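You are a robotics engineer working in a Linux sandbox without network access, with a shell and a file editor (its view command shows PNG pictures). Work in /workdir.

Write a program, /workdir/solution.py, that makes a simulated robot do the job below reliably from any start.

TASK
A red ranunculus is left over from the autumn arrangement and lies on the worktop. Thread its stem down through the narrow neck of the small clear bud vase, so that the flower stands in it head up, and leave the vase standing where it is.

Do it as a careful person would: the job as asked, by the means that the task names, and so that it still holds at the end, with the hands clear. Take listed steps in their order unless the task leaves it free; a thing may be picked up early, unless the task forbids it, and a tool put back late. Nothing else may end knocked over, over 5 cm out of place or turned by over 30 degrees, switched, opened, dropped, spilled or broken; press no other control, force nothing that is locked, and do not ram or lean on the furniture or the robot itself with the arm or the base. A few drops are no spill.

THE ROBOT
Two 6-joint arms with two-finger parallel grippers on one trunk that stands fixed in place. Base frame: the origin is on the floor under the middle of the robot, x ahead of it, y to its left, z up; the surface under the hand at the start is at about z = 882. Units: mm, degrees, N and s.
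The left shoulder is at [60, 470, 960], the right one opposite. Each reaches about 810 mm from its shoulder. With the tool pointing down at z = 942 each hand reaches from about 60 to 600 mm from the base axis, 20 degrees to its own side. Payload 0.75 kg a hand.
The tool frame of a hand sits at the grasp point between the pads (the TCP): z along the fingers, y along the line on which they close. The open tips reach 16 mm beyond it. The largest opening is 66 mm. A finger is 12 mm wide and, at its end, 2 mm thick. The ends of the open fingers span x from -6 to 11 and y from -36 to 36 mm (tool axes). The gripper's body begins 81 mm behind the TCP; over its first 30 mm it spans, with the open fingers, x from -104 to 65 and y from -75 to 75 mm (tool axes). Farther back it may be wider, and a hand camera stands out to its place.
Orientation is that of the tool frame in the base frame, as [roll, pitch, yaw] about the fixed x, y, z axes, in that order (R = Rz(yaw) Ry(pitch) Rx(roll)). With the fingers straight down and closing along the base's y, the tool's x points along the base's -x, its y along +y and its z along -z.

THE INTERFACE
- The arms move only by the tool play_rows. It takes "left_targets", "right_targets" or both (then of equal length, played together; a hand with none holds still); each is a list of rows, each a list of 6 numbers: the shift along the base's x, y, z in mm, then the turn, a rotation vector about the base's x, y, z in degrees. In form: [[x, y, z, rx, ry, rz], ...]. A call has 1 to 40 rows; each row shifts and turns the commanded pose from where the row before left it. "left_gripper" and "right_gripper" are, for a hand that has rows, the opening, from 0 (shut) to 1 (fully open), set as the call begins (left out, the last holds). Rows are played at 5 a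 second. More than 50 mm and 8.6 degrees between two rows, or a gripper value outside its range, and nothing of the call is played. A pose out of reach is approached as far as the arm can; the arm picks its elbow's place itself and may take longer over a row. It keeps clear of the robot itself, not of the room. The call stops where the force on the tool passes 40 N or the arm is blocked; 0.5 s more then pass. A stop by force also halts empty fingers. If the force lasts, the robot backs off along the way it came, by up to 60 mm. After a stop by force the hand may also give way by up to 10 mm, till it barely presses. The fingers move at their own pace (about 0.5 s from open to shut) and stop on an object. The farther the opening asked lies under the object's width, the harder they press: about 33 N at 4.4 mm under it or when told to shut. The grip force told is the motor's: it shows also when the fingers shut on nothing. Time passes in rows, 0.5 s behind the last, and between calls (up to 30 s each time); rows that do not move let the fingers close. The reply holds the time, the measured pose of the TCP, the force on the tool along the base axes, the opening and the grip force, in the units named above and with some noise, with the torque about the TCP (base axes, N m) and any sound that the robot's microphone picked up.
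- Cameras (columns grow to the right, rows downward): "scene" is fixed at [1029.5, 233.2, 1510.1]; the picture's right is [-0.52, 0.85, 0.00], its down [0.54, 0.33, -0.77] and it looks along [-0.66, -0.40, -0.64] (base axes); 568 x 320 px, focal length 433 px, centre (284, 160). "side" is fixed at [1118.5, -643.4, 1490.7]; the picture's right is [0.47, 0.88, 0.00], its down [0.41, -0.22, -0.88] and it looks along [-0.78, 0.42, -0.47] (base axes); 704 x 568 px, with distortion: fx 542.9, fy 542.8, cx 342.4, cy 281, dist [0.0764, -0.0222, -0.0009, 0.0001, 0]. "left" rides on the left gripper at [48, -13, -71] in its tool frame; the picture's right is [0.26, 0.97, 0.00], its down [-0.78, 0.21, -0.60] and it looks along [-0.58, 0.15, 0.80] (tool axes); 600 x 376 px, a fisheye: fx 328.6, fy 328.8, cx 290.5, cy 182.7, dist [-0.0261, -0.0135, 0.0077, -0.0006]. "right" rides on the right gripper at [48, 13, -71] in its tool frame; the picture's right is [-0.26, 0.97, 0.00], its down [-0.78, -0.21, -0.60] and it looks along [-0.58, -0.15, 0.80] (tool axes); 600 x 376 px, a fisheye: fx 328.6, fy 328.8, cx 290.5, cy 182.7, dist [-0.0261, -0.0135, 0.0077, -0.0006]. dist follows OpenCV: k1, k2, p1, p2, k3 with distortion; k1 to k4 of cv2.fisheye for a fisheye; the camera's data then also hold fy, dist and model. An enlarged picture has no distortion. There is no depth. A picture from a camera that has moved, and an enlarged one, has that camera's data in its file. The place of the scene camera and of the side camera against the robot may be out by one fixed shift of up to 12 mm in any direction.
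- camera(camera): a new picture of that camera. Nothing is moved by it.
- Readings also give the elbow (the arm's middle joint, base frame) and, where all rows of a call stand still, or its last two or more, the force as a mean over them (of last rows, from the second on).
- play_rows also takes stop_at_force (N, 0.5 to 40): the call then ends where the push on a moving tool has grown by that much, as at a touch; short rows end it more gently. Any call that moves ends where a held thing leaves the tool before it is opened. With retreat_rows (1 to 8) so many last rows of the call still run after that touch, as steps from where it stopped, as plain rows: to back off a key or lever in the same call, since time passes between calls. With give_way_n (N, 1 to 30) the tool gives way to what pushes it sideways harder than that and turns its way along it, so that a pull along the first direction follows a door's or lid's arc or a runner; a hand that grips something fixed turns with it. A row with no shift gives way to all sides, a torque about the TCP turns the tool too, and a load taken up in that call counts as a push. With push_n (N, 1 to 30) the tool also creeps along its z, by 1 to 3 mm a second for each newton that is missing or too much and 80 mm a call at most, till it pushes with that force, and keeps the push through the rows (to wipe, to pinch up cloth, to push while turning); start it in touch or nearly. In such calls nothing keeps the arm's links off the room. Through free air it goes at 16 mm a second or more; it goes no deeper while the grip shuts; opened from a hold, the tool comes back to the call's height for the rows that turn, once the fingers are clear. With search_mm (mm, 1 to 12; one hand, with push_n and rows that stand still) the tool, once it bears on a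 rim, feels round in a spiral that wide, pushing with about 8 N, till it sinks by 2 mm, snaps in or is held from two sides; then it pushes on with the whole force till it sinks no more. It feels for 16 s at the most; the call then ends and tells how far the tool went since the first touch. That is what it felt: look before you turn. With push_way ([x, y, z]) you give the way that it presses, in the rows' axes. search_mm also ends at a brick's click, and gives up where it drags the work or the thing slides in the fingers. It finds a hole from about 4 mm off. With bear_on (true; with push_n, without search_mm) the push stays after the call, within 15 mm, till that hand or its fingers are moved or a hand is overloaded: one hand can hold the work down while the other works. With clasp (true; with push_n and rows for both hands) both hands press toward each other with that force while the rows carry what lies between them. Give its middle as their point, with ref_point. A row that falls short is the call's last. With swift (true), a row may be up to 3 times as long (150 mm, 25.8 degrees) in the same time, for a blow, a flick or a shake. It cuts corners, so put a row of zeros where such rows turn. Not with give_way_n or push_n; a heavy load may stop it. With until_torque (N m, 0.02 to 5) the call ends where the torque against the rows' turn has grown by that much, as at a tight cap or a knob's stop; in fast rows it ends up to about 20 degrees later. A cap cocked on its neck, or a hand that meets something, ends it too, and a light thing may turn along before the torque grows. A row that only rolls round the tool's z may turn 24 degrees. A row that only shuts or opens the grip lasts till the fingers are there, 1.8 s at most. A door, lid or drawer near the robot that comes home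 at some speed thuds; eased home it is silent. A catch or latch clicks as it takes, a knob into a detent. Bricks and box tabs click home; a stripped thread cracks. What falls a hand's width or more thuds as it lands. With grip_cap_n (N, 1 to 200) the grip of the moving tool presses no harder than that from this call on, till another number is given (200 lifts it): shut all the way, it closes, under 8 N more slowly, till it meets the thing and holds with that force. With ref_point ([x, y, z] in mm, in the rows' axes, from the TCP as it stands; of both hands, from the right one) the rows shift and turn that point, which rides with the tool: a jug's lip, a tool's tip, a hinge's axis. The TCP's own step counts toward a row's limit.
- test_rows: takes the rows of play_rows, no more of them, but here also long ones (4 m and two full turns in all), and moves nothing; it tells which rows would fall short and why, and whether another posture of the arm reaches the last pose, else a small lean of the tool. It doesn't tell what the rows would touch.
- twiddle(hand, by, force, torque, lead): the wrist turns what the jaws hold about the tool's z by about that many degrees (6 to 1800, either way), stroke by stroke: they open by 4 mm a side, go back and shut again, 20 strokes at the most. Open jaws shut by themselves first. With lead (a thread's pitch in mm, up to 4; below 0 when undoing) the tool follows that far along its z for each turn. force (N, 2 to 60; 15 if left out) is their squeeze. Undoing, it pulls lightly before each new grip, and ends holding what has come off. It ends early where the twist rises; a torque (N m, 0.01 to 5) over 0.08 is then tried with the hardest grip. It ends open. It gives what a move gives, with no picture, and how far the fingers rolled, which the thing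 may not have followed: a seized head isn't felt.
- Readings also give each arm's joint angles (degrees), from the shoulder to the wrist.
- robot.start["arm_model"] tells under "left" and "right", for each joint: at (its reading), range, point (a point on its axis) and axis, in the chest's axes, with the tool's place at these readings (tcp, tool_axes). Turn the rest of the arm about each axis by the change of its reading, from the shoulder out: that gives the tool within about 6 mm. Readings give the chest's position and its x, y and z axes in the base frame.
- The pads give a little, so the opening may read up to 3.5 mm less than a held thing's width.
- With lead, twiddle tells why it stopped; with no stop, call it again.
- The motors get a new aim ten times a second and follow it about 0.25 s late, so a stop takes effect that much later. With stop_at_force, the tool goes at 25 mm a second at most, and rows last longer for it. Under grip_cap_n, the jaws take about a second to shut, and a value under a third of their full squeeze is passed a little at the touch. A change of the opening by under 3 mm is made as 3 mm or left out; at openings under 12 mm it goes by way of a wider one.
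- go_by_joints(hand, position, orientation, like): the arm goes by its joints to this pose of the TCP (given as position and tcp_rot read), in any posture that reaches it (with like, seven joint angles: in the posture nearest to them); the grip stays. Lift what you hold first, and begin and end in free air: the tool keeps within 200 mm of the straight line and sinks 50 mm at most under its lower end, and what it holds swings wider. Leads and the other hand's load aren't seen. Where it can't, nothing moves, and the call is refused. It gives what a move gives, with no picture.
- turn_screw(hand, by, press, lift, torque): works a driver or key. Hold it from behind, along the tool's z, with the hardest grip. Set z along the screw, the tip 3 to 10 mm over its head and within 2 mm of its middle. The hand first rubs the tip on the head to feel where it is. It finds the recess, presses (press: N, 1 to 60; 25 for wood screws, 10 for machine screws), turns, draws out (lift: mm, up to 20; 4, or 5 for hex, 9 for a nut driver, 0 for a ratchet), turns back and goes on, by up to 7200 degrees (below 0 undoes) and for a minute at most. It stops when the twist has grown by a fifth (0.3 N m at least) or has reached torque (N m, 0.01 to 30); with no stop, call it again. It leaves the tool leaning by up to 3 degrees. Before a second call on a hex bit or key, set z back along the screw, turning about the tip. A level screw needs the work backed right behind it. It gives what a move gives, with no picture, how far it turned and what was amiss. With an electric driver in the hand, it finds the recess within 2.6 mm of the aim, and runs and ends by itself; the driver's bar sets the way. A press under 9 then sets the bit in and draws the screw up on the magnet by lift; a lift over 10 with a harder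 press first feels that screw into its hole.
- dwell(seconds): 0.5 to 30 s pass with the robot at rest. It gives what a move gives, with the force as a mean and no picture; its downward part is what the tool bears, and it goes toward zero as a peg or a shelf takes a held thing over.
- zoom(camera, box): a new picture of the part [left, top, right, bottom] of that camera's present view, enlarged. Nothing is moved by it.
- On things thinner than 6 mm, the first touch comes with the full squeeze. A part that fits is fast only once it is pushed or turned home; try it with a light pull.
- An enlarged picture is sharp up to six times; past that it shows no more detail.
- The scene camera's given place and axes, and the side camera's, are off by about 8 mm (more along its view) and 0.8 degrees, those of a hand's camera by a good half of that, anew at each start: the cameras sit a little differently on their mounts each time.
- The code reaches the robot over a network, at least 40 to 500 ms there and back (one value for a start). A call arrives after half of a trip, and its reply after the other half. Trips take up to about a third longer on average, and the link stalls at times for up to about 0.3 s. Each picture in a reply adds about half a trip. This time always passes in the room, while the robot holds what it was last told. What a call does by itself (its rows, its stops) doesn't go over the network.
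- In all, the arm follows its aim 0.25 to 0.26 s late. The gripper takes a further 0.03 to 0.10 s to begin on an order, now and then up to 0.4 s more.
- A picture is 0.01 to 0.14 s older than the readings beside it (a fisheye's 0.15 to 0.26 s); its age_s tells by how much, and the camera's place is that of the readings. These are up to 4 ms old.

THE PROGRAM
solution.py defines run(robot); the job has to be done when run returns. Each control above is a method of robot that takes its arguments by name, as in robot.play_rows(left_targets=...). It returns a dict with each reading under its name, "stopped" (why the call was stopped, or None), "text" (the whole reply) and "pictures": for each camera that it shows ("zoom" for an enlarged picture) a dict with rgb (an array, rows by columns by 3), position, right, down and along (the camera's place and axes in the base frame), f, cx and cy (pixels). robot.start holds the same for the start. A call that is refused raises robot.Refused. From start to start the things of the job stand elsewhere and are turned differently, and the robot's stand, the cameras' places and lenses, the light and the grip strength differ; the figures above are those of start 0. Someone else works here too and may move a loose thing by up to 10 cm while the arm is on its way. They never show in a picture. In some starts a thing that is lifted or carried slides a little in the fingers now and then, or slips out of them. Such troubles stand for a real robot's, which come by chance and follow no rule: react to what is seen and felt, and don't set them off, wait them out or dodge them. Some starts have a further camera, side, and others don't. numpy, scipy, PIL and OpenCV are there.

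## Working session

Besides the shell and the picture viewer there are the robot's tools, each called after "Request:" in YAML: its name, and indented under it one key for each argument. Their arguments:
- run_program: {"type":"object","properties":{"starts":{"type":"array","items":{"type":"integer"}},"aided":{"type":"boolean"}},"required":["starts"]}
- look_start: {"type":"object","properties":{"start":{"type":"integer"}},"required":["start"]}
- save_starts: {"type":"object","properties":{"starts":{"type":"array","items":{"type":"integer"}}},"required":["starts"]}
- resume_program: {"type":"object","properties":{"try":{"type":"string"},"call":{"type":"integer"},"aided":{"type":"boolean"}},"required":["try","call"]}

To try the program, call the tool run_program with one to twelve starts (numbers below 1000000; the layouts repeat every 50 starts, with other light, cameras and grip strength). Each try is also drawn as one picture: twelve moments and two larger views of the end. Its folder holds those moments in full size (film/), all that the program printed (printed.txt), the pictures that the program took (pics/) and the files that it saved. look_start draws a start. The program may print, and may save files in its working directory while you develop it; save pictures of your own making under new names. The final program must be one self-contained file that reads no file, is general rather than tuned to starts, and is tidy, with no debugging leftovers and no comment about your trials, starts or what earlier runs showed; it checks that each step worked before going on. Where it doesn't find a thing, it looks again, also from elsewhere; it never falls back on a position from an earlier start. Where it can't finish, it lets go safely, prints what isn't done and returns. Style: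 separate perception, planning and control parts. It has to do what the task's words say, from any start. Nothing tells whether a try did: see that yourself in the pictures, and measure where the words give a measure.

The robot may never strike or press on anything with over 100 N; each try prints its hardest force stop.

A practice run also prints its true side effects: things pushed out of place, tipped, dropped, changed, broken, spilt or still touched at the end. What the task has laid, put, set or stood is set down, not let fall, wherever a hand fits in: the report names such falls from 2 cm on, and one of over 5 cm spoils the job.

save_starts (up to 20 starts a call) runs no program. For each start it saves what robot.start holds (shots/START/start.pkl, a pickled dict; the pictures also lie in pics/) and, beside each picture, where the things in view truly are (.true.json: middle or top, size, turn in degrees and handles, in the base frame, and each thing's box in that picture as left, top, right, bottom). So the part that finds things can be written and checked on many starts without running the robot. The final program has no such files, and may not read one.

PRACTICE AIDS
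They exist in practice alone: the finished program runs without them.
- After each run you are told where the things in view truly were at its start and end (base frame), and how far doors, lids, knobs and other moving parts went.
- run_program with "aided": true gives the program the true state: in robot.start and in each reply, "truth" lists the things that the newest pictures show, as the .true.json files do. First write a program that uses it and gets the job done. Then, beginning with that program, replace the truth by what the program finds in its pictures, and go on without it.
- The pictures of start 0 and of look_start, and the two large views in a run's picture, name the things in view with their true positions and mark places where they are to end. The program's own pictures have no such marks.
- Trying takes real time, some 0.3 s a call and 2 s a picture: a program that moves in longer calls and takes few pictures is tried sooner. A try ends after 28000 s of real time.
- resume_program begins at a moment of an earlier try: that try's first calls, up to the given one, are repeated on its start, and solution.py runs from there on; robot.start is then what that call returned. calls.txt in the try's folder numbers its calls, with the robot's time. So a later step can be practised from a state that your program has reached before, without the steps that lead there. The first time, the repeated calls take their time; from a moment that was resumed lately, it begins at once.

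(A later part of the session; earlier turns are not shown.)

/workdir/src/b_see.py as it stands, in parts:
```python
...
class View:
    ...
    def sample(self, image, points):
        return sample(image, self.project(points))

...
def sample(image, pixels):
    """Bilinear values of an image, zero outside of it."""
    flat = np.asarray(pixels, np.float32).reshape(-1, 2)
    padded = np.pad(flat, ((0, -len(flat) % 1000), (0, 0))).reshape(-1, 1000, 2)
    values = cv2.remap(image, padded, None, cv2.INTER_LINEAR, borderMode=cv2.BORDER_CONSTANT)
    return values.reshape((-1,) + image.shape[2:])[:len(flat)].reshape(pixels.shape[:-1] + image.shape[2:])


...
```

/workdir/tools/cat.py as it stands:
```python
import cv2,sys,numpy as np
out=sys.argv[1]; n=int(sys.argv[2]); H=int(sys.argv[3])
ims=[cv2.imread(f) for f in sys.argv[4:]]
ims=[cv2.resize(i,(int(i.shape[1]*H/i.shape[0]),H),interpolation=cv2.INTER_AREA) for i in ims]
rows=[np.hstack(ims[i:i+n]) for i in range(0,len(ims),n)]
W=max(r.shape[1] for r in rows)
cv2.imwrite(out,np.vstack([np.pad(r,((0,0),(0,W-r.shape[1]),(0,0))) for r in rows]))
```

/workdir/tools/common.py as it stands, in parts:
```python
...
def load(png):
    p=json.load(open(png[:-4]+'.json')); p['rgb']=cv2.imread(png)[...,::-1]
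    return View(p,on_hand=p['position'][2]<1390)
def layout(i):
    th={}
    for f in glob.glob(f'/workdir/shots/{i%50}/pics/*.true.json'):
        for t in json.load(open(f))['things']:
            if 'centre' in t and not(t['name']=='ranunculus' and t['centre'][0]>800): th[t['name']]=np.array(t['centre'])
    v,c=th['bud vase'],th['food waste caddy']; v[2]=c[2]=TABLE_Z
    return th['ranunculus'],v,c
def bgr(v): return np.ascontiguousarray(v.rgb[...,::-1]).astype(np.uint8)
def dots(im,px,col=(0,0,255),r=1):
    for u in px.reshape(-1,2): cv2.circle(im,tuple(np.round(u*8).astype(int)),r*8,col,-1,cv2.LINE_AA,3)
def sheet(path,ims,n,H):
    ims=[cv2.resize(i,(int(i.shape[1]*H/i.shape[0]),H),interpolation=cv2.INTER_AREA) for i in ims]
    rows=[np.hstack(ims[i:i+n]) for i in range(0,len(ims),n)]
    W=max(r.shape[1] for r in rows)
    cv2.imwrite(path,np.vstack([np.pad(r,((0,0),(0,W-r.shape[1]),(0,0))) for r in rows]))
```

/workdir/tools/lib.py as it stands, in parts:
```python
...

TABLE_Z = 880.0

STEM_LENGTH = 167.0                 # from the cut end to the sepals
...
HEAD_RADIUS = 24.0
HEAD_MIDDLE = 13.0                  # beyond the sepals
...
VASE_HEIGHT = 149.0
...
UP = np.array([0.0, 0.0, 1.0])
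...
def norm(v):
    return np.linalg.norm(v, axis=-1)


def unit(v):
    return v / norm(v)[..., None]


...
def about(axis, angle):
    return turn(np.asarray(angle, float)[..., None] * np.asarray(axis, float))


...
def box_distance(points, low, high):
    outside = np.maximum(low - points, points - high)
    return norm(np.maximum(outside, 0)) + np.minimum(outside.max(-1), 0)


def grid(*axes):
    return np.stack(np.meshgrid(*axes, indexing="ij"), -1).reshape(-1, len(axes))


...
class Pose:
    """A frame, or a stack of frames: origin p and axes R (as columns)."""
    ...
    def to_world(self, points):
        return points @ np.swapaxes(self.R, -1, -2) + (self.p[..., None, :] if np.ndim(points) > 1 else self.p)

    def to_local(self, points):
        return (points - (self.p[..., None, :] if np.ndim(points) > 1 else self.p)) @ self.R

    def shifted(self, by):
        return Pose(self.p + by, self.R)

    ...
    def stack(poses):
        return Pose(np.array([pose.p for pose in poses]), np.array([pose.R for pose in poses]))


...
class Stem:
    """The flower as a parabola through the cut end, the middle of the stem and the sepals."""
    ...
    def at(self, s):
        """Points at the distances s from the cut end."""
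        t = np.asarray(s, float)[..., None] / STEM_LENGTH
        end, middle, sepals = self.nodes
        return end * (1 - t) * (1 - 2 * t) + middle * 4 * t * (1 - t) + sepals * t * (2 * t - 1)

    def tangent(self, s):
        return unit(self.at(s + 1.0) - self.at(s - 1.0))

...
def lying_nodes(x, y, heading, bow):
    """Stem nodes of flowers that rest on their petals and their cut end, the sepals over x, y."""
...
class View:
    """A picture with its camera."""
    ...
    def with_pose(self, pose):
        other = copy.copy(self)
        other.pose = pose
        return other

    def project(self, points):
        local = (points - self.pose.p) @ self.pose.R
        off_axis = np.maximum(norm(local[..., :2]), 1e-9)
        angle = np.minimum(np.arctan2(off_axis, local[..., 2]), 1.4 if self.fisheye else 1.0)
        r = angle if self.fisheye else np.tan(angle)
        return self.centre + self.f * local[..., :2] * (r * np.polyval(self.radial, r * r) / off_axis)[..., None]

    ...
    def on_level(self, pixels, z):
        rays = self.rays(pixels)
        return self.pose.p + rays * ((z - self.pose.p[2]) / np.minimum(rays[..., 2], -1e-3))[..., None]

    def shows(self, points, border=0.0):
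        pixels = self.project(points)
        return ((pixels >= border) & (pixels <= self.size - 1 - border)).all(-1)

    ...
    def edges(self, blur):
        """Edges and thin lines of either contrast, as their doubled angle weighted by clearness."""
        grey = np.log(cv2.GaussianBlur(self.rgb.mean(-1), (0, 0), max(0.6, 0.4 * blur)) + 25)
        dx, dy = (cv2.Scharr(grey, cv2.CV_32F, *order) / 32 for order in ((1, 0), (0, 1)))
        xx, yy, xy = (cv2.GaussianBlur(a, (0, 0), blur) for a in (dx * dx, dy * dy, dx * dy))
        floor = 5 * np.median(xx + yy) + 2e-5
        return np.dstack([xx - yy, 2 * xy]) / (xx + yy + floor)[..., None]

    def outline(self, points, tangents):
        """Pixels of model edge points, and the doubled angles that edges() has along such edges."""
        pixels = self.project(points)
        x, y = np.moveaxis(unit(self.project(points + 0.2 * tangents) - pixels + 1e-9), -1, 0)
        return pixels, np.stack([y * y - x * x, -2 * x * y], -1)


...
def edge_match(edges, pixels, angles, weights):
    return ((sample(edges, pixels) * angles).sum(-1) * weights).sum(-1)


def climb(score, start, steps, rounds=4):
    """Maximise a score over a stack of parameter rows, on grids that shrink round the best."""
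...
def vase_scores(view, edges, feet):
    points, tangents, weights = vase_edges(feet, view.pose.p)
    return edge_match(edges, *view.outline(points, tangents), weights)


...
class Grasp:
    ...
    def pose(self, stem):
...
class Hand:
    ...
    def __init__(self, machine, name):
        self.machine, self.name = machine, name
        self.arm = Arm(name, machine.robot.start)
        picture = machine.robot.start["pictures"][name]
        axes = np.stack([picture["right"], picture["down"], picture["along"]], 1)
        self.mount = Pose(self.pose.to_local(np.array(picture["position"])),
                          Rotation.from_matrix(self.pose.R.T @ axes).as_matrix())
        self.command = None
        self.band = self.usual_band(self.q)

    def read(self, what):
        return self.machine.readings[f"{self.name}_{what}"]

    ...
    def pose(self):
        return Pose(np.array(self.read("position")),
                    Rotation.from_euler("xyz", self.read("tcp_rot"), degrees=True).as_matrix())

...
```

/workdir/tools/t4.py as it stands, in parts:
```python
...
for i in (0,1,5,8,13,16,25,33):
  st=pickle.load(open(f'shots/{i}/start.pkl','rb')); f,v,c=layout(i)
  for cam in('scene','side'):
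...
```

View /workdir/view/a.png

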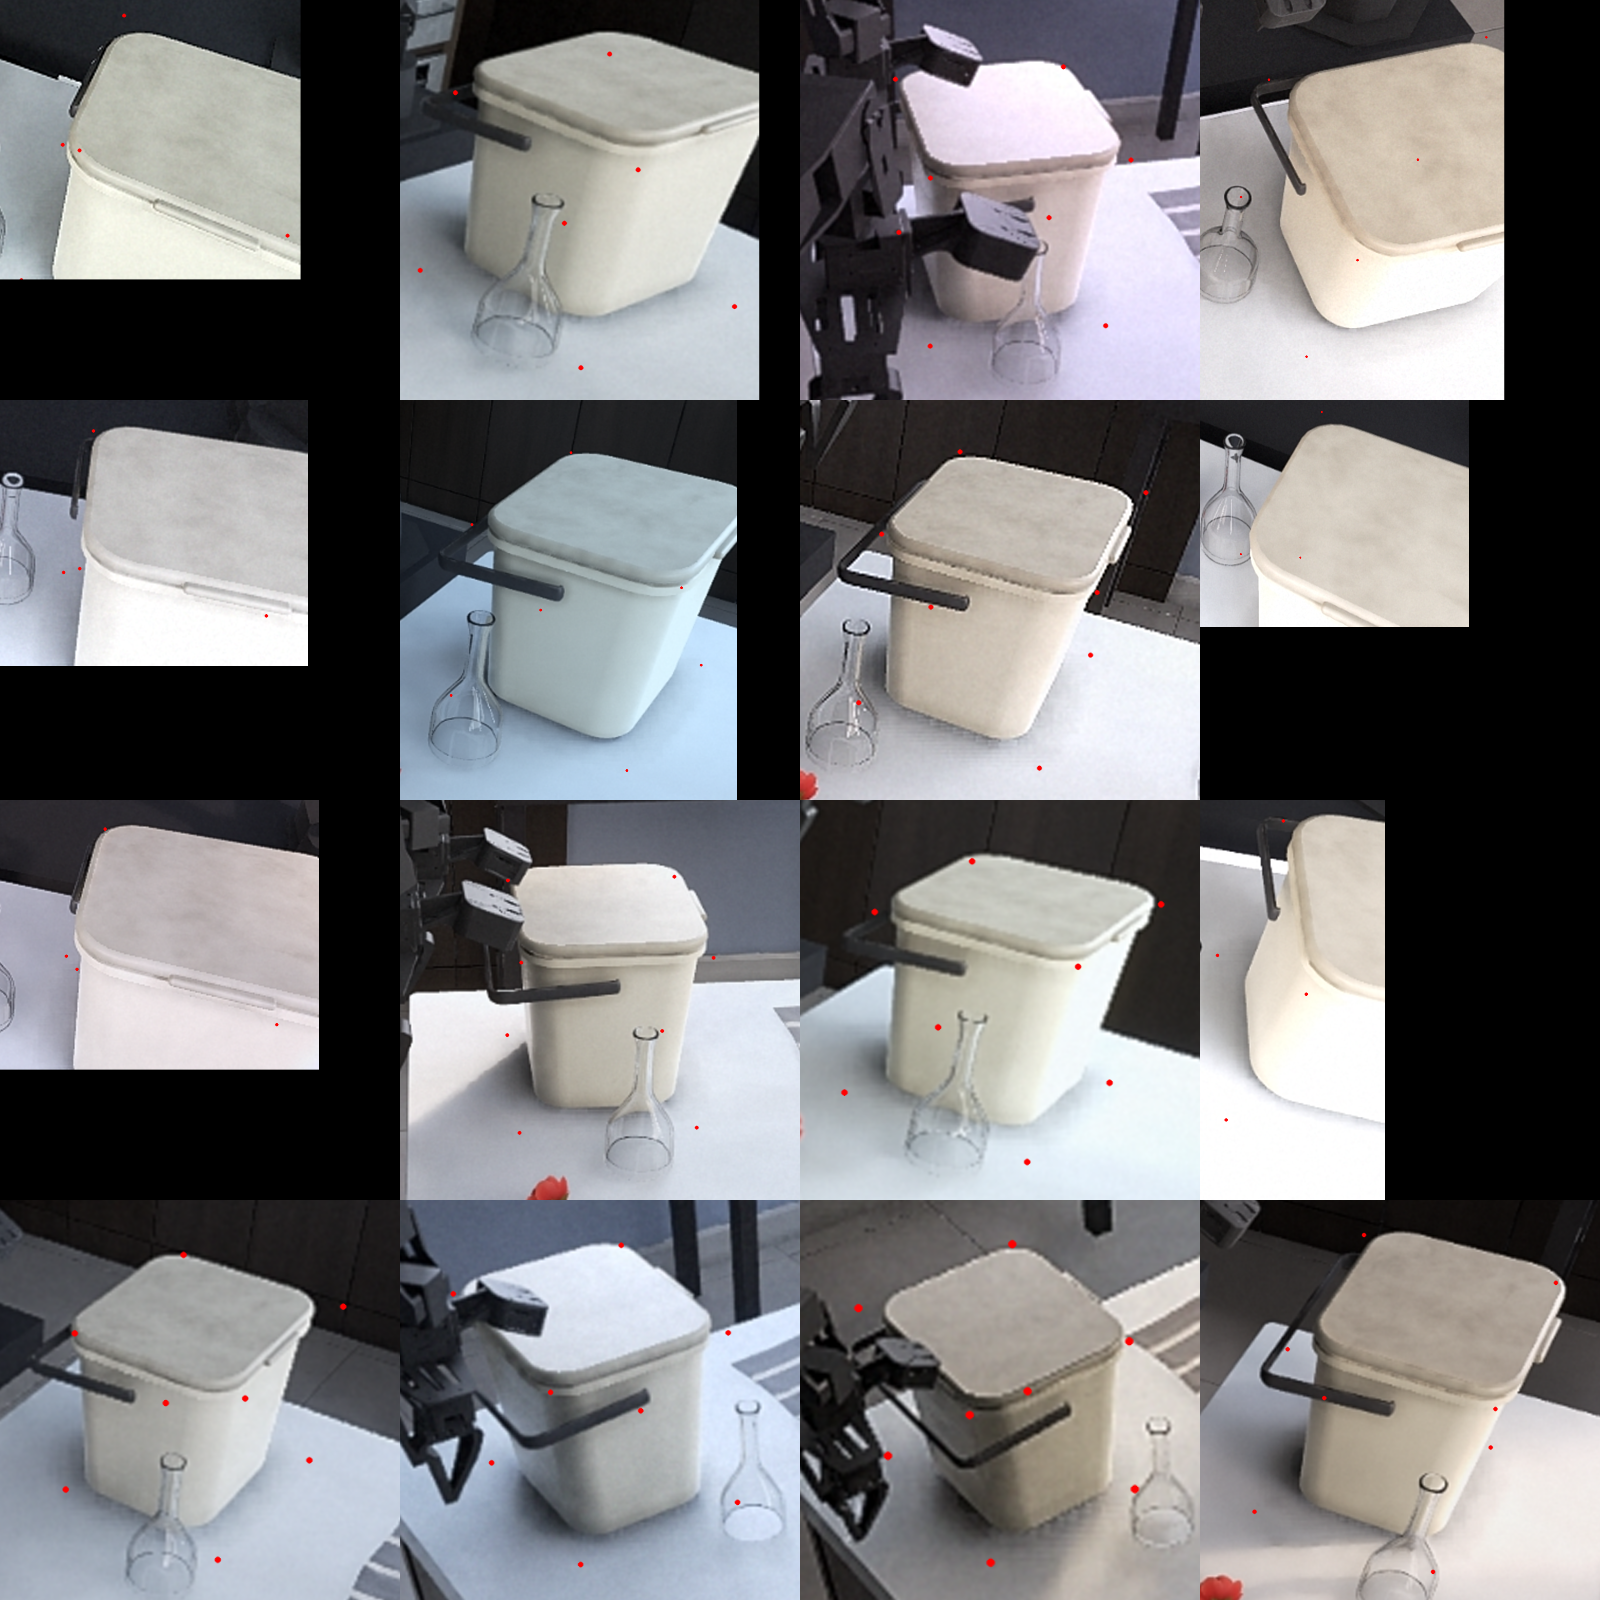

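```bash
cd /workdir; cat >> src/b_see.py <<'E'


def worktop_grid(view, step, height, near=None, within=np.inf):
    """Places on the worktop where a thing of that height would show in the view."""
    feet = grid(np.arange(*WORKTOP_X, step), np.arange(*WORKTOP_Y, step), [TABLE_Z])
    keep = view.shows(feet + height * UP, -0.05 * view.size[0])
    return feet[keep if near is None else keep & (norm(feet - near) < within)]


def in_batches(score, trials):
    return np.concatenate([score(trials[k:k + 2000]) for k in range(0, len(trials), 2000)])


def vase_candidates(view, near=None, within=np.inf, count=3):
    """The places where a view most looks like the vase, as (score, foot), the best first."""
    feet = worktop_grid(view, 6.0, VASE_HEIGHT / 2, near, within)
    if not len(feet):
        return []
    scale = np.median(view.scale(feet))
    coarse, fine = view.edges(max(2.0 * scale, 0.9)), view.edges(max(1.0 * scale, 0.6))
    scores = in_batches(lambda trials: vase_scores(view, coarse, trials), feet)
    found = []
    for _ in range(3 * count):
        foot = feet[scores.argmax()]
        scores[norm(feet - foot) < 25] = -1
        foot, score = climb(lambda trials: vase_scores(view, fine, trials), foot, [2, 2, 5], 3)
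        found.append((score, view.on_level(view.project(foot), TABLE_Z)))
    return sorted(found, key=lambda candidate: -candidate[0])[:count]


# ----- the caddy -----

CADDY_RINGS = np.array([[200.0, 88, 101, 35], [190, 94, 107, 40], [176, 95, 108, 40], [1, 70, 83, 25]])
CADDY_HANDLE = np.array([125.0, 104, 160, 152])


def caddy_edges(places, eye):
    """Edge points of caddies at places (x, y, yaw) as seen from the eye: points, tangents, weights."""
    frames = caddy_pose(places)
    eye = frames.to_local(eye[None])
    parts = []
    for k, (height, a, b, r) in enumerate(CADDY_RINGS):
        along = np.array([-0.75, -0.25, 0.25, 0.75])
        corners = np.radians(grid([0, 90, 180, 270], [22, 68]).sum(1))
        angles = np.r_[np.repeat(np.radians([0, 90, 180, 270]), 4), corners]
        outward = np.stack([np.cos(angles), np.sin(angles), 0 * angles], -1)
        side = np.where(np.abs(outward) < 0.01, np.resize(along, len(angles))[:, None], np.sign(outward))
        points = side * [a - r, b - r, 0] + r * outward + height * UP
        lean = 0.13 if k == 3 else 0
        seen = (k == 0) | (((eye - points) * (outward - lean * UP)).sum(-1) > 0)
        parts.append((points + 0 * eye, np.cross(UP, outward) + 0 * eye, 1.0 * seen))
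    t = np.linspace(0.1, 0.9, 6)[:, None]
    facing = np.arctan2(eye[..., 1], eye[..., 0])
    for sign in (1, -1):
        angle = facing + sign * np.arccos(np.clip((95 + 0.13 * (eye[..., 2] - 90)) / norm(eye[..., :2]), -1, 1))
        outward = np.stack([np.cos(angle), np.sin(angle), 0 * angle], -1)
        low, high = (np.sign(outward) * [a - r, b - r, 0] + (r - inset) * outward + height * UP
                     for (height, a, b, r), inset in ((CADDY_RINGS[3], 0), (CADDY_RINGS[2], 4)))
        points = low + t * (high - low)
        parts.append((points, unit(high - low) + 0 * t, np.ones(points.shape[:-1])))
    reach, half, z0, z1 = CADDY_HANDLE
    for a, b in (([0, -half, z0], [-reach, -half, z1]), ([0, half, z0], [-reach, half, z1]),
                 ([-reach, -half, z1], [-reach, half, z1])):
        points = a + t * np.subtract(b, a) + 0 * eye
        seen = (eye[..., 1] * points[..., 1] > half * 60) | (eye[..., 0] < -reach) & (points[..., 0] < -reach + 1)
        parts.append((points, unit(np.subtract(b, a)) + 0 * points, 1.0 * seen))
    points, tangents, weights = zip(*parts)
    return (frames.to_world(np.concatenate(points, -2)), np.concatenate(tangents, -2) @ np.swapaxes(frames.R, -1, -2),
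            np.concatenate(weights, -1))


def caddy_pose(places):
    return Pose(places * [1, 1, 0] + TABLE_Z * UP, about(UP, places[..., 2]))


def caddy_scores(view, edges, places):
    points, tangents, weights = caddy_edges(places, view.pose.p)
    weights = weights * view.shows(points)
    return edge_match(edges, *view.outline(points, tangents), weights) / (weights.sum(-1) + 25)


def find_caddy(view):
    feet = worktop_grid(view, 14.0, 100.0)
    scale = np.median(view.scale(feet))
    coarse, fine = view.edges(5.0 * scale), view.edges(2.5 * scale)
    places = np.vstack([feet * [1, 1, 0] + [0, 0, yaw] for yaw in np.radians([-20, 0, 20])])
    scores = in_batches(lambda trials: caddy_scores(view, coarse, trials), places)
    found = []
    for _ in range(5):
        place = places[scores.argmax()]
        scores[norm(places - place) < 30] = -1
        found.append(climb(lambda trials: caddy_scores(view, fine, trials), place, [6, 6, 0.08], 3))
    return max(found, key=lambda f: f[1])
E
sed -i 's/^TABLE_Z = 880.0/TABLE_Z = 880.0\nWORKTOP_X, WORKTOP_Y = (220.0, 760.0), (-400.0, 520.0)      # the part in front of the arms/' src/a_head.py
cat > tools/t5.py <<'E'
from common import *
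import lib,time
V=[]
for i in range(0,40,2):
  st=pickle.load(open(f'shots/{i}/start.pkl','rb')); f,v,c=layout(i)
  for cam in('scene','side'):
    w=View(st['pictures'][cam]); e=w.edges(max(1.5*w.scale(c),.7))
    ft,sc=climb(lambda t:vase_scores(w,e,t),v,[12,12,4],5)
    if sc<.4 or not w.shows(c+200*UP): continue
    w=w.with_pose(w.pose.shifted(v-ft)); V.append([w,w.edges(max(2*w.scale(c),.7)),np.r_[c[:2],0]])
print(len(V))
def total(): return np.mean([caddy_scores(w,e,p[None]+grid([-2,0,2],[-2,0,2],[0])).max() for w,e,p in V])
best=total(); print(best)
for step in (4,2,2,1):
  for A in (lib.CADDY_RINGS.reshape(-1),lib.CADDY_HANDLE):
    for k in range(len(A)):
      for d in (step,-step):
        while True:
          A[k]+=d; s=total()
          if s>best: best=s
          else: A[k]-=d; break
  print(best,lib.CADDY_RINGS.tolist(),lib.CADDY_HANDLE)
ims=[]
for w,e,p in V[:8]:
    k=3; im=cv2.resize(bgr(w),None,fx=k,fy=k,interpolation=cv2.INTER_CUBIC); P,_,W=caddy_edges(p[None],w.pose.p)
    px=(w.project(P[0][W[0]>0])+.5)*k; dots(im,px,r=2)
    ce=px.mean(0).astype(int); h=int(w.scale(P[0,0])*k*190)
    ims.append(cv2.resize(cv2.copyMakeBorder(im,600,600,600,600,0)[ce[1]+600-h:ce[1]+600+h,ce[0]+600-h:ce[0]+600+h],(450,450)))
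sheet('view/a.png',ims,4,450)
E
time python tools/t5.py
```

```text
27
0.3232088180128187
0.41035964581453405 [[204.0, 92.0, 105.0, 35.0], [190.0, 94.0, 111.0, 40.0], [188.0, 95.0, 108.0, 40.0], [-3.0, 74.0, 83.0, 29.0]] [129. 108. 160. 152.]
0.4190544710821956 [[202.0, 92.0, 107.0, 39.0], [190.0, 94.0, 111.0, 38.0], [188.0, 95.0, 108.0, 38.0], [-3.0, 76.0, 83.0, 33.0]] [131. 110. 162. 154.]
0.4227082736371174 [[202.0, 94.0, 107.0, 39.0], [190.0, 94.0, 109.0, 34.0], [188.0, 93.0, 108.0, 34.0], [-3.0, 76.0, 85.0, 37.0]] [131. 112. 164. 154.]
0.42665967861338894 [[202.0, 93.0, 108.0, 42.0], [189.0, 93.0, 109.0, 34.0], [188.0, 92.0, 109.0, 32.0], [-2.0, 77.0, 86.0, 37.0]] [130. 114. 164. 155.]
real	0m7.542s
user	0m7.411s
sys	0m0.280s
```

View /workdir/view/a.png

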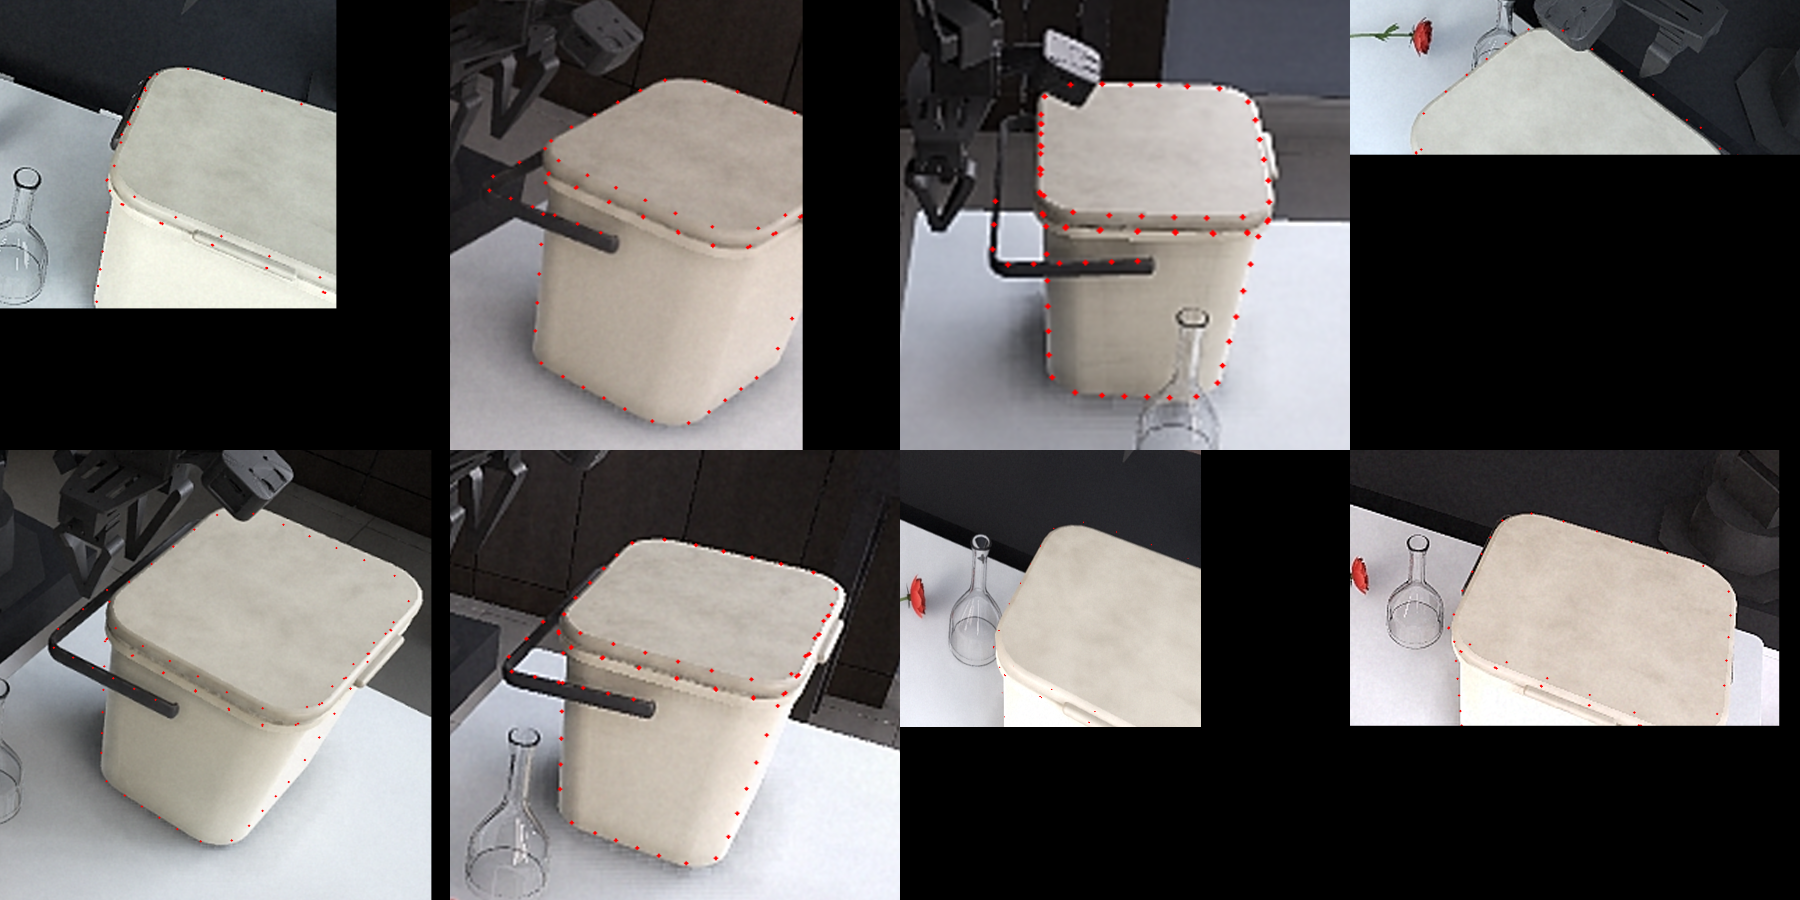

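```bash
cd /workdir; python - <<'E'
p='src/b_see.py'; s=open(p).read()
s=s.replace("""CADDY_RINGS = np.array([[200.0, 88, 101, 35], [190, 94, 107, 40], [176, 95, 108, 40], [1, 70, 83, 25]])
CADDY_HANDLE = np.array([125.0, 104, 160, 152])
""","""CADDY_RINGS = np.array([[201.0, 93, 107, 40], [188, 93, 109, 36], [0, 76, 86, 36]])     # z, half sides, corner
""")
s=s.replace("        lean = 0.13 if k == 3 else 0\n        seen = (k == 0) | (((eye - points) * (outward - lean * UP)).sum(-1) > 0)\n",
"        seen = (k == 0) | (((eye - points) * (outward - (k == 2) * taper * UP)).sum(-1) > 0)\n")
s=s.replace("    eye = frames.to_local(eye[None])\n    parts = []","    eye = frames.to_local(eye[None])\n    taper, parts = 0.09, []")
s=s.replace("(95 + 0.13 * (eye","(95 + taper * (eye").replace("((CADDY_RINGS[3], 0), (CADDY_RINGS[2], 4))","((CADDY_RINGS[2], 0), (CADDY_RINGS[1], 4))")
s=s.replace("reach, half, z0, z1 = CADDY_HANDLE","reach, half, z0, z1 = 130.0, 113.0, 162.0, 154.0")
s+='''

# ----- the flower -----

def red_blobs(view):
    """Centres and areas, in pixels, of the red patches of a view."""
    mask = cv2.morphologyEx((view.red > 0.5).astype(np.uint8), cv2.MORPH_CLOSE, np.ones((5, 5), np.uint8))
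    _, _, stats, centres = cv2.connectedComponentsWithStats(mask)
    return centres[1:], stats[1:, cv2.CC_STAT_AREA]


def heads_on_worktop(view):
    """Where flower heads may lie, the likeliest first."""
    centres, areas = red_blobs(view)
    if not len(centres):
        return []
    places = view.on_level(centres, TABLE_Z + HEAD_RADIUS)
    share = areas / (np.pi * (HEAD_RADIUS * view.scale(places)) ** 2)
    inside = box_distance(places[:, :2], *np.array([WORKTOP_X, WORKTOP_Y]).T) < 0
    return [places[k] for k in np.argsort(np.abs(np.log(share / 0.6))) if inside[k] and 0.1 < share[k] < 2.5]


def stem_ridge(view, green, points, tangents, aside=6.0):
    """How much greener the points are than what lies to both sides of them."""
    across = aside * unit(np.cross(tangents, points - view.pose.p))
    return view.sample(green, points) - np.maximum(view.sample(green, points + across), view.sample(green, points - across))


def lying_scores(view, green, red, trials):
    """How well flowers lying at rows of (x, y, heading, bow) match a view: stem, leaves and head."""
    stems = Stem(np.moveaxis(lying_nodes(*trials.T), 1, 0)[:, :, None])
    bare, beyond, leafy = np.r_[3:112:6.0], np.array([-4.0, -9]), np.r_[122:166:6.0]
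    points = stems.at(bare)
    line = stem_ridge(view, green, points, stems.tangent(bare)).sum(-1) / np.maximum(view.shows(points).sum(-1), 12)
    overshoot = view.sample(green, stems.at(beyond)).mean(-1)
    leaves = view.sample(green, stems.at(leafy)).mean(-1)
    ahead = stems.tangent(STEM_LENGTH)
    across = np.cross(UP, ahead)
    petals = grid([6, 13, 19], [-12, 0, 12], [5])
    around = np.vstack([grid([-8, 36], [-14, 0, 14], [0]), grid([13], [-34, 34], [0])])
    head = [view.sample(red, stems.nodes[2] + p[:, :1] * ahead + p[:, 1:2] * across + p[:, 2:] * UP).mean(-1)
            for p in (petals, around)]
    return line - 0.1 * overshoot + 0.2 * leaves + 0.5 * (head[0] - head[1]), line


def find_lying_flower(view, head):
    """The flower that lies with its head about there, and how clearly its stem shows (0 to 1)."""
    scale = view.scale(head)

    def scorer(blur):
        green, red = cv2.GaussianBlur(view.green, (0, 0), blur * scale), cv2.GaussianBlur(view.red, (0, 0), 3 * scale)
        return lambda trials: lying_scores(view, green, red, trials)

    coarse, fine = scorer(2.0), scorer(1.0)
    trials = grid([-6, 0, 6], [-6, 0, 6], np.radians(np.arange(0, 360, 2.0)), [-10, -3, 3, 10])
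    trials[:, :2] += head[:2] - HEAD_MIDDLE * np.stack([np.cos(trials[:, 2]), np.sin(trials[:, 2])], 1)
    best = trials[in_batches(lambda t: coarse(t)[0], trials).argmax()]
    best, _ = climb(lambda t: coarse(t)[0], best, [4, 4, 0.03, 3], 1)
    best, _ = climb(lambda t: fine(t)[0], best, [2, 2, 0.015, 1.5], 3)
    return Stem(lying_nodes(*best)), fine(best[None])[1][0]
'''
open(p,'w').write(s)
E
cat > tools/t6.py <<'E'
from common import *
import time
T=np.zeros(3)
for i in range(40):
  st=pickle.load(open(f'shots/{i}/start.pkl','rb')); f,v,c=layout(i); out=f'{i:2d}'
  true=Stem(lying_nodes(f[0]-60,f[1]+49,np.radians(140.6),10.))
  for cam in('scene','side'):
    w=View(st['pictures'][cam]); t0=time.time()
    C=vase_candidates(w); t1=time.time(); p,sc=find_caddy(w); t2=time.time()
    out+=' | V '+' '.join(f'{s:.2f}:{min(norm(x-v),99):2.0f}' for s,x in C[:2])+f' C {sc:.2f}:{min(norm(p[:2]-c[:2]),99):2.0f} y{np.degrees(p[2]):3.0f} rel{min(99,norm((p-C[0][1]-c+v)[:2])):3.0f}'
    H=heads_on_worktop(w); out+=f' F{len(H)}'
    if H: s,q=find_lying_flower(w,H[0]); d=s.nodes-true.nodes; out+=f' {q:.2f}:{norm(d[2]):3.0f} {norm(d[0]-d[2]):3.0f}'
    else: out+=' '*13
    T+=[t1-t0,t2-t1,time.time()-t2]
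  print(out)
print(T/80)
E
time python tools/t6.py
```

```text
 0 | V 0.54:15 0.17:99 C 0.41:10 y  0 rel  5 F1 0.52: 26   1 | V 0.34:47 0.32:53 C 0.31:68 y -5 rel 21 F1 0.55: 38   6
 1 | V 0.34:99 0.33:99 C 0.44:11 y  1 rel 99 F1 0.32:  9   1 | V 0.66: 9 0.25:99 C 0.44:99 y -1 rel 99 F1 0.83: 11   0
 2 | V 0.37:99 0.28:99 C 0.41:34 y  3 rel 99 F1 0.03: 25   2 | V 0.54:21 0.52:23 C 0.37:24 y -3 rel  4 F1 0.46: 19   2
 3 | V 0.55:13 0.29:99 C 0.31:99 y -5 rel 99 F1 0.24: 20   0 | V 0.63:16 0.39:99 C 0.56:14 y -1 rel  3 F1 0.37: 22   3
 4 | V 0.45:34 0.38:99 C 0.50:34 y  0 rel  1 F1 0.27: 25   3 | V 0.37:99 0.33: 3 C 0.41: 8 y -2 rel 99 F1 0.20:  4   1
 5 | V 0.63:13 0.61:19 C 0.40:16 y  0 rel  4 F1 0.47:  9   0 | V 0.70: 4 0.70: 6 C 0.55: 9 y -1 rel  5 F1 0.90:  3   3
 6 | V 0.43: 8 0.22:99 C 0.18:21 y  5 rel 22 F1 0.49: 14   2 | V 0.66:23 0.30:99 C 0.52:22 y  1 rel  6 F1 0.90: 11   0
 7 | V 0.61:14 0.20:37 C 0.37:18 y  1 rel  5 F1 0.36: 20   2 | V 0.54:11 0.28:99 C 0.40:13 y  5 rel  4 F1 0.71:  3   0
 8 | V 0.57: 7 0.54: 7 C 0.51: 5 y  1 rel  3 F1 0.72:  5   2 | V 0.67: 5 0.23:28 C 0.30:99 y  0 rel 99 F1 0.83: 12   0
 9 | V 0.34:29 0.32:99 C 0.54:25 y  0 rel  6 F1 0.04: 13   4 | V 0.58:14 0.55:17 C 0.40: 7 y  1 rel  7 F1 0.67:  3   1
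10 | V 0.64:41 0.62:45 C 0.26:47 y  0 rel  6 F1 0.57: 42   5 | V 0.60: 6 0.28:99 C 0.50: 4 y  0 rel  3 F1 0.87:  5   2
11 | V 0.56: 8 0.23:30 C 0.43: 6 y  3 rel  2 F1 0.64:  3   2 | V 0.31:99 0.30:54 C 0.49:58 y  0 rel 99 F1 0.34: 41   3
12 | V 0.46:12 0.23:99 C 0.28:30 y  0 rel 26 F1 0.67: 18   2 | V 0.45:25 0.32:66 C 0.44:29 y  0 rel  5 F1 0.76: 18   4
13 | V 0.68: 3 0.67:10 C 0.44:18 y  1 rel 15 F1 0.47:  7   5 | V 0.46:27 0.31:99 C 0.41:27 y -5 rel  5 F1 0.73: 20   2
14 | V 0.33:99 0.28:50 C 0.41:67 y  0 rel 99 F1 0.19: 48   4 | V 0.49: 9 0.35:99 C 0.59:10 y -2 rel  1 F1 0.48:  6   4
15 | V 0.48: 7 0.45:10 C 0.45: 9 y  1 rel  4 F1 0.70:  9   1 | V 0.78:12 0.76:14 C 0.32:13 y  1 rel  2 F1 0.92: 11   1
16 | V 0.31:99 0.31:99 C 0.46:28 y -1 rel 99 F1 0.23: 21   4 | V 0.69:19 0.22:99 C 0.37:16 y -2 rel  3 F1 0.80: 13   2
17 | V 0.54:16 0.27:99 C 0.18:99 y  3 rel 99 F1 0.54: 13   1 | V 0.66:13 0.28:99 C 0.56:16 y  0 rel  3 F1 0.83: 16   0
18 | V 0.53: 4 0.22:99 C 0.46: 8 y -1 rel  4 F1 0.54:  5   1 | V 0.54:11 0.38:99 C 0.53:12 y  1 rel  2 F1 0.75:  8   3
19 | V 0.51: 7 0.30:99 C 0.55:10 y  1 rel  4 F1 0.42: 11   1 | V 0.56: 2 0.22:99 C 0.20: 3 y  1 rel  5 F1 0.86: 14   0
20 | V 0.63:16 0.60:19 C 0.27:19 y  0 rel  9 F1 0.37: 20   3 | V 0.67:27 0.65:30 C 0.42:36 y -1 rel 10 F1 0.92: 23   4
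21 | V 0.44: 4 0.22:99 C 0.51: 8 y  0 rel  4 F1 0.57:  6   5 | V 0.71: 9 0.27:35 C 0.53: 8 y  2 rel  4 F1 0.71:  1   2
22 | V 0.34:21 0.32:99 C 0.45:18 y -1 rel  3 F1 0.14: 18   1 | V 0.61: 8 0.20:99 C 0.51:10 y  0 rel  3 F1 0.91:  1   2
23 | V 0.39:15 0.22:99 C 0.42:16 y  2 rel  0 F1 0.32: 18   0 | V 0.71: 7 0.22:27 C 0.39: 7 y  2 rel  4 F1 0.60:  8   2
24 | V 0.45: 7 0.45: 5 C 0.43: 7 y  0 rel  1 F1 0.24: 12   1 | V 0.63:10 0.24:99 C 0.49: 6 y -1 rel  4 F1 0.74: 16   2
25 | V 0.43:14 0.24:99 C 0.49:18 y -1 rel  7 F1 0.17: 11   0 | V 0.48:14 0.31:99 C 0.46:13 y  0 rel  3 F1 0.34:  6   0
26 | V 0.67:13 0.63:17 C 0.33:18 y  5 rel  5 F1 0.65: 12   4 | V 0.37: 5 0.23:99 C 0.37: 5 y  1 rel  0 F1 0.55:  7   5
27 | V 0.47:18 0.25:99 C 0.52:19 y -1 rel  2 F1 0.42: 12   2 | V 0.52:17 0.26:99 C 0.30:14 y -1 rel  3 F1 0.89: 24   1
28 | V 0.55:13 0.27:99 C 0.28:99 y  3 rel 99 F1 0.21:  7   1 | V 0.55: 8 0.54:11 C 0.51: 8 y -1 rel  3 F1 0.45: 15   1
29 | V 0.65: 7 0.26:99 C 0.33: 3 y -1 rel  4 F1 0.29:  9   1 | V 0.64: 9 0.18:99 C 0.40: 9 y  0 rel  1 F1 0.90:  8   1
30 | V 0.39:38 0.35:99 C 0.27:99 y -9 rel 99 F1 0.43: 22   2 | V 0.77: 7 0.57:16 C 0.37: 7 y -1 rel  3 F1 0.91:  4   2
31 | V 0.54:22 0.30:92 C 0.41:25 y -7 rel  5 F1 0.65: 20   2 | V 0.63:16 0.61:20 C 0.49:15 y -1 rel  4 F1 0.79: 11   4
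32 | V 0.58:27 0.57:30 C 0.32:25 y  5 rel  5 F1 0.40: 34   1 | V 0.53: 9 0.29:99 C 0.30:99 y  0 rel 99 F1 0.60:  8   0
33 | V 0.34:16 0.33:99 C 0.45:15 y -1 rel  2 F1 0.12: 21   5 | V 0.51:22 0.36:99 C 0.51:22 y -2 rel  2 F1 0.63: 17   4
34 | V 0.48: 2 0.22:99 C 0.49: 4 y  1 rel  2 F1 0.27:  9   2 | V 0.67:11 0.41:99 C 0.56:11 y -1 rel  1 F1 0.86:  8   3
35 | V 0.38:20 0.35:23 C 0.46:30 y  0 rel  9 F1 0.43: 19   5 | V 0.62: 6 0.18:99 C 0.22:35 y  0 rel 36 F1 0.76: 15   0
36 | V 0.56:18 0.32:99 C 0.56:22 y  1 rel  4 F1 0.69: 11   1 | V 0.73: 6 0.16:99 C 0.31: 8 y -1 rel  3 F1 0.82:  6   0
37 | V 0.57: 7 0.27:29 C 0.49: 7 y -1 rel  6 F1 0.60: 14   0 | V 0.48: 5 0.37:99 C 0.43:12 y -7 rel 14 F1 0.90:  5   1
38 | V 0.55:14 0.25:99 C 0.26:99 y -1 rel 99 F1 0.37: 16   0 | V 0.68: 5 0.25:76 C 0.23:99 y  9 rel 99 F1 0.82: 11   0
39 | V 0.47: 8 0.22:99 C 0.45: 9 y  0 rel  1 F1 0.60: 11   2 | V 0.61:17 0.60:15 C 0.45:14 y  2 rel  3 F1 0.62: 18   5
[0.47 0.29 0.11]
real	1m9.874s
user	1m4.751s
sys	0m6.053s
```

```bash
cd /workdir; python tools/cat.py view/a.png 3 376 runs/005_start0/pics/0{10,16,24}_left.png runs/005_start5/pics/0{10,16,23}_left.png; head -3 runs/005_start0/printed.txt runs/005_start5/printed.txt; cat runs/005_start5/pics/043_zoom.json runs/005_start5/pics/041_right.json runs/005_start5/pics/039_zoom.json runs/005_start5/pics/000_side.json; grep -n zoom runs/005_start5/calls.txt
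```

```text
==> runs/005_start0/printed.txt <==
grasp 25 0 19.20834784525877
101.43856146581913 76.4903515309118
obs [-2.5 -2.7 -2.3] [ 0.1  0.5 -0.6] [-18.  -7.  -8.] 66.0

==> runs/005_start5/printed.txt <==
grasp 18 -15 28.0
81.1925533703909 97.88335315367873
obs [ 1.1 -0.5  0.4] [-0.8  2.   0.7] [12.  4.  8.] 66.1
{"position": [331.1, -146.9, 1083.6], "right": [-0.9311, 0.3646, -0.006], "down": [0.0783, 0.2161, 0.9732], "along": [0.3562, 0.9057, -0.2297], "f": 540.4, "cx": 304.8, "cy": 211.9, "age_s": 0.238}{"position": [331.2, -146.9, 1083.6], "right": [-0.9311, 0.3647, -0.006], "down": [0.0783, 0.216, 0.9733], "along": [0.3562, 0.9057, -0.2296], "f": 328.6, "cx": 290.5, "cy": 182.7, "fy": 328.8, "dist": [-0.0261, -0.0135, 0.0077, -0.0006], "model": "fisheye", "age_s": 0.257}{"position": [702.7, -456.2, 1428.6], "right": [0.7923, 0.6101, 0.0], "down": [0.3593, -0.4666, -0.8082], "along": [-0.4931, 0.6404, -0.5889], "f": 1627.7, "cx": 33.9, "cy": 417.4, "age_s": 0.09}{"position": [702.7, -456.2, 1428.6], "right": [0.7923, 0.6101, 0.0], "down": [0.3593, -0.4666, -0.8082], "along": [-0.4931, 0.6404, -0.5889], "f": 717.3, "cx": 342.4, "cy": 281.0, "fy": 717.2, "dist": [0.0764, -0.0222, -0.0009, 0.0001, 0], "model": "radial", "age_s": 0.082}20:20 28.5 s zoom
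30:30 47.1 s zoom
31:31 47.7 s zoom
32:32 48.1 s zoom
35:35 51.4 s zoom
```

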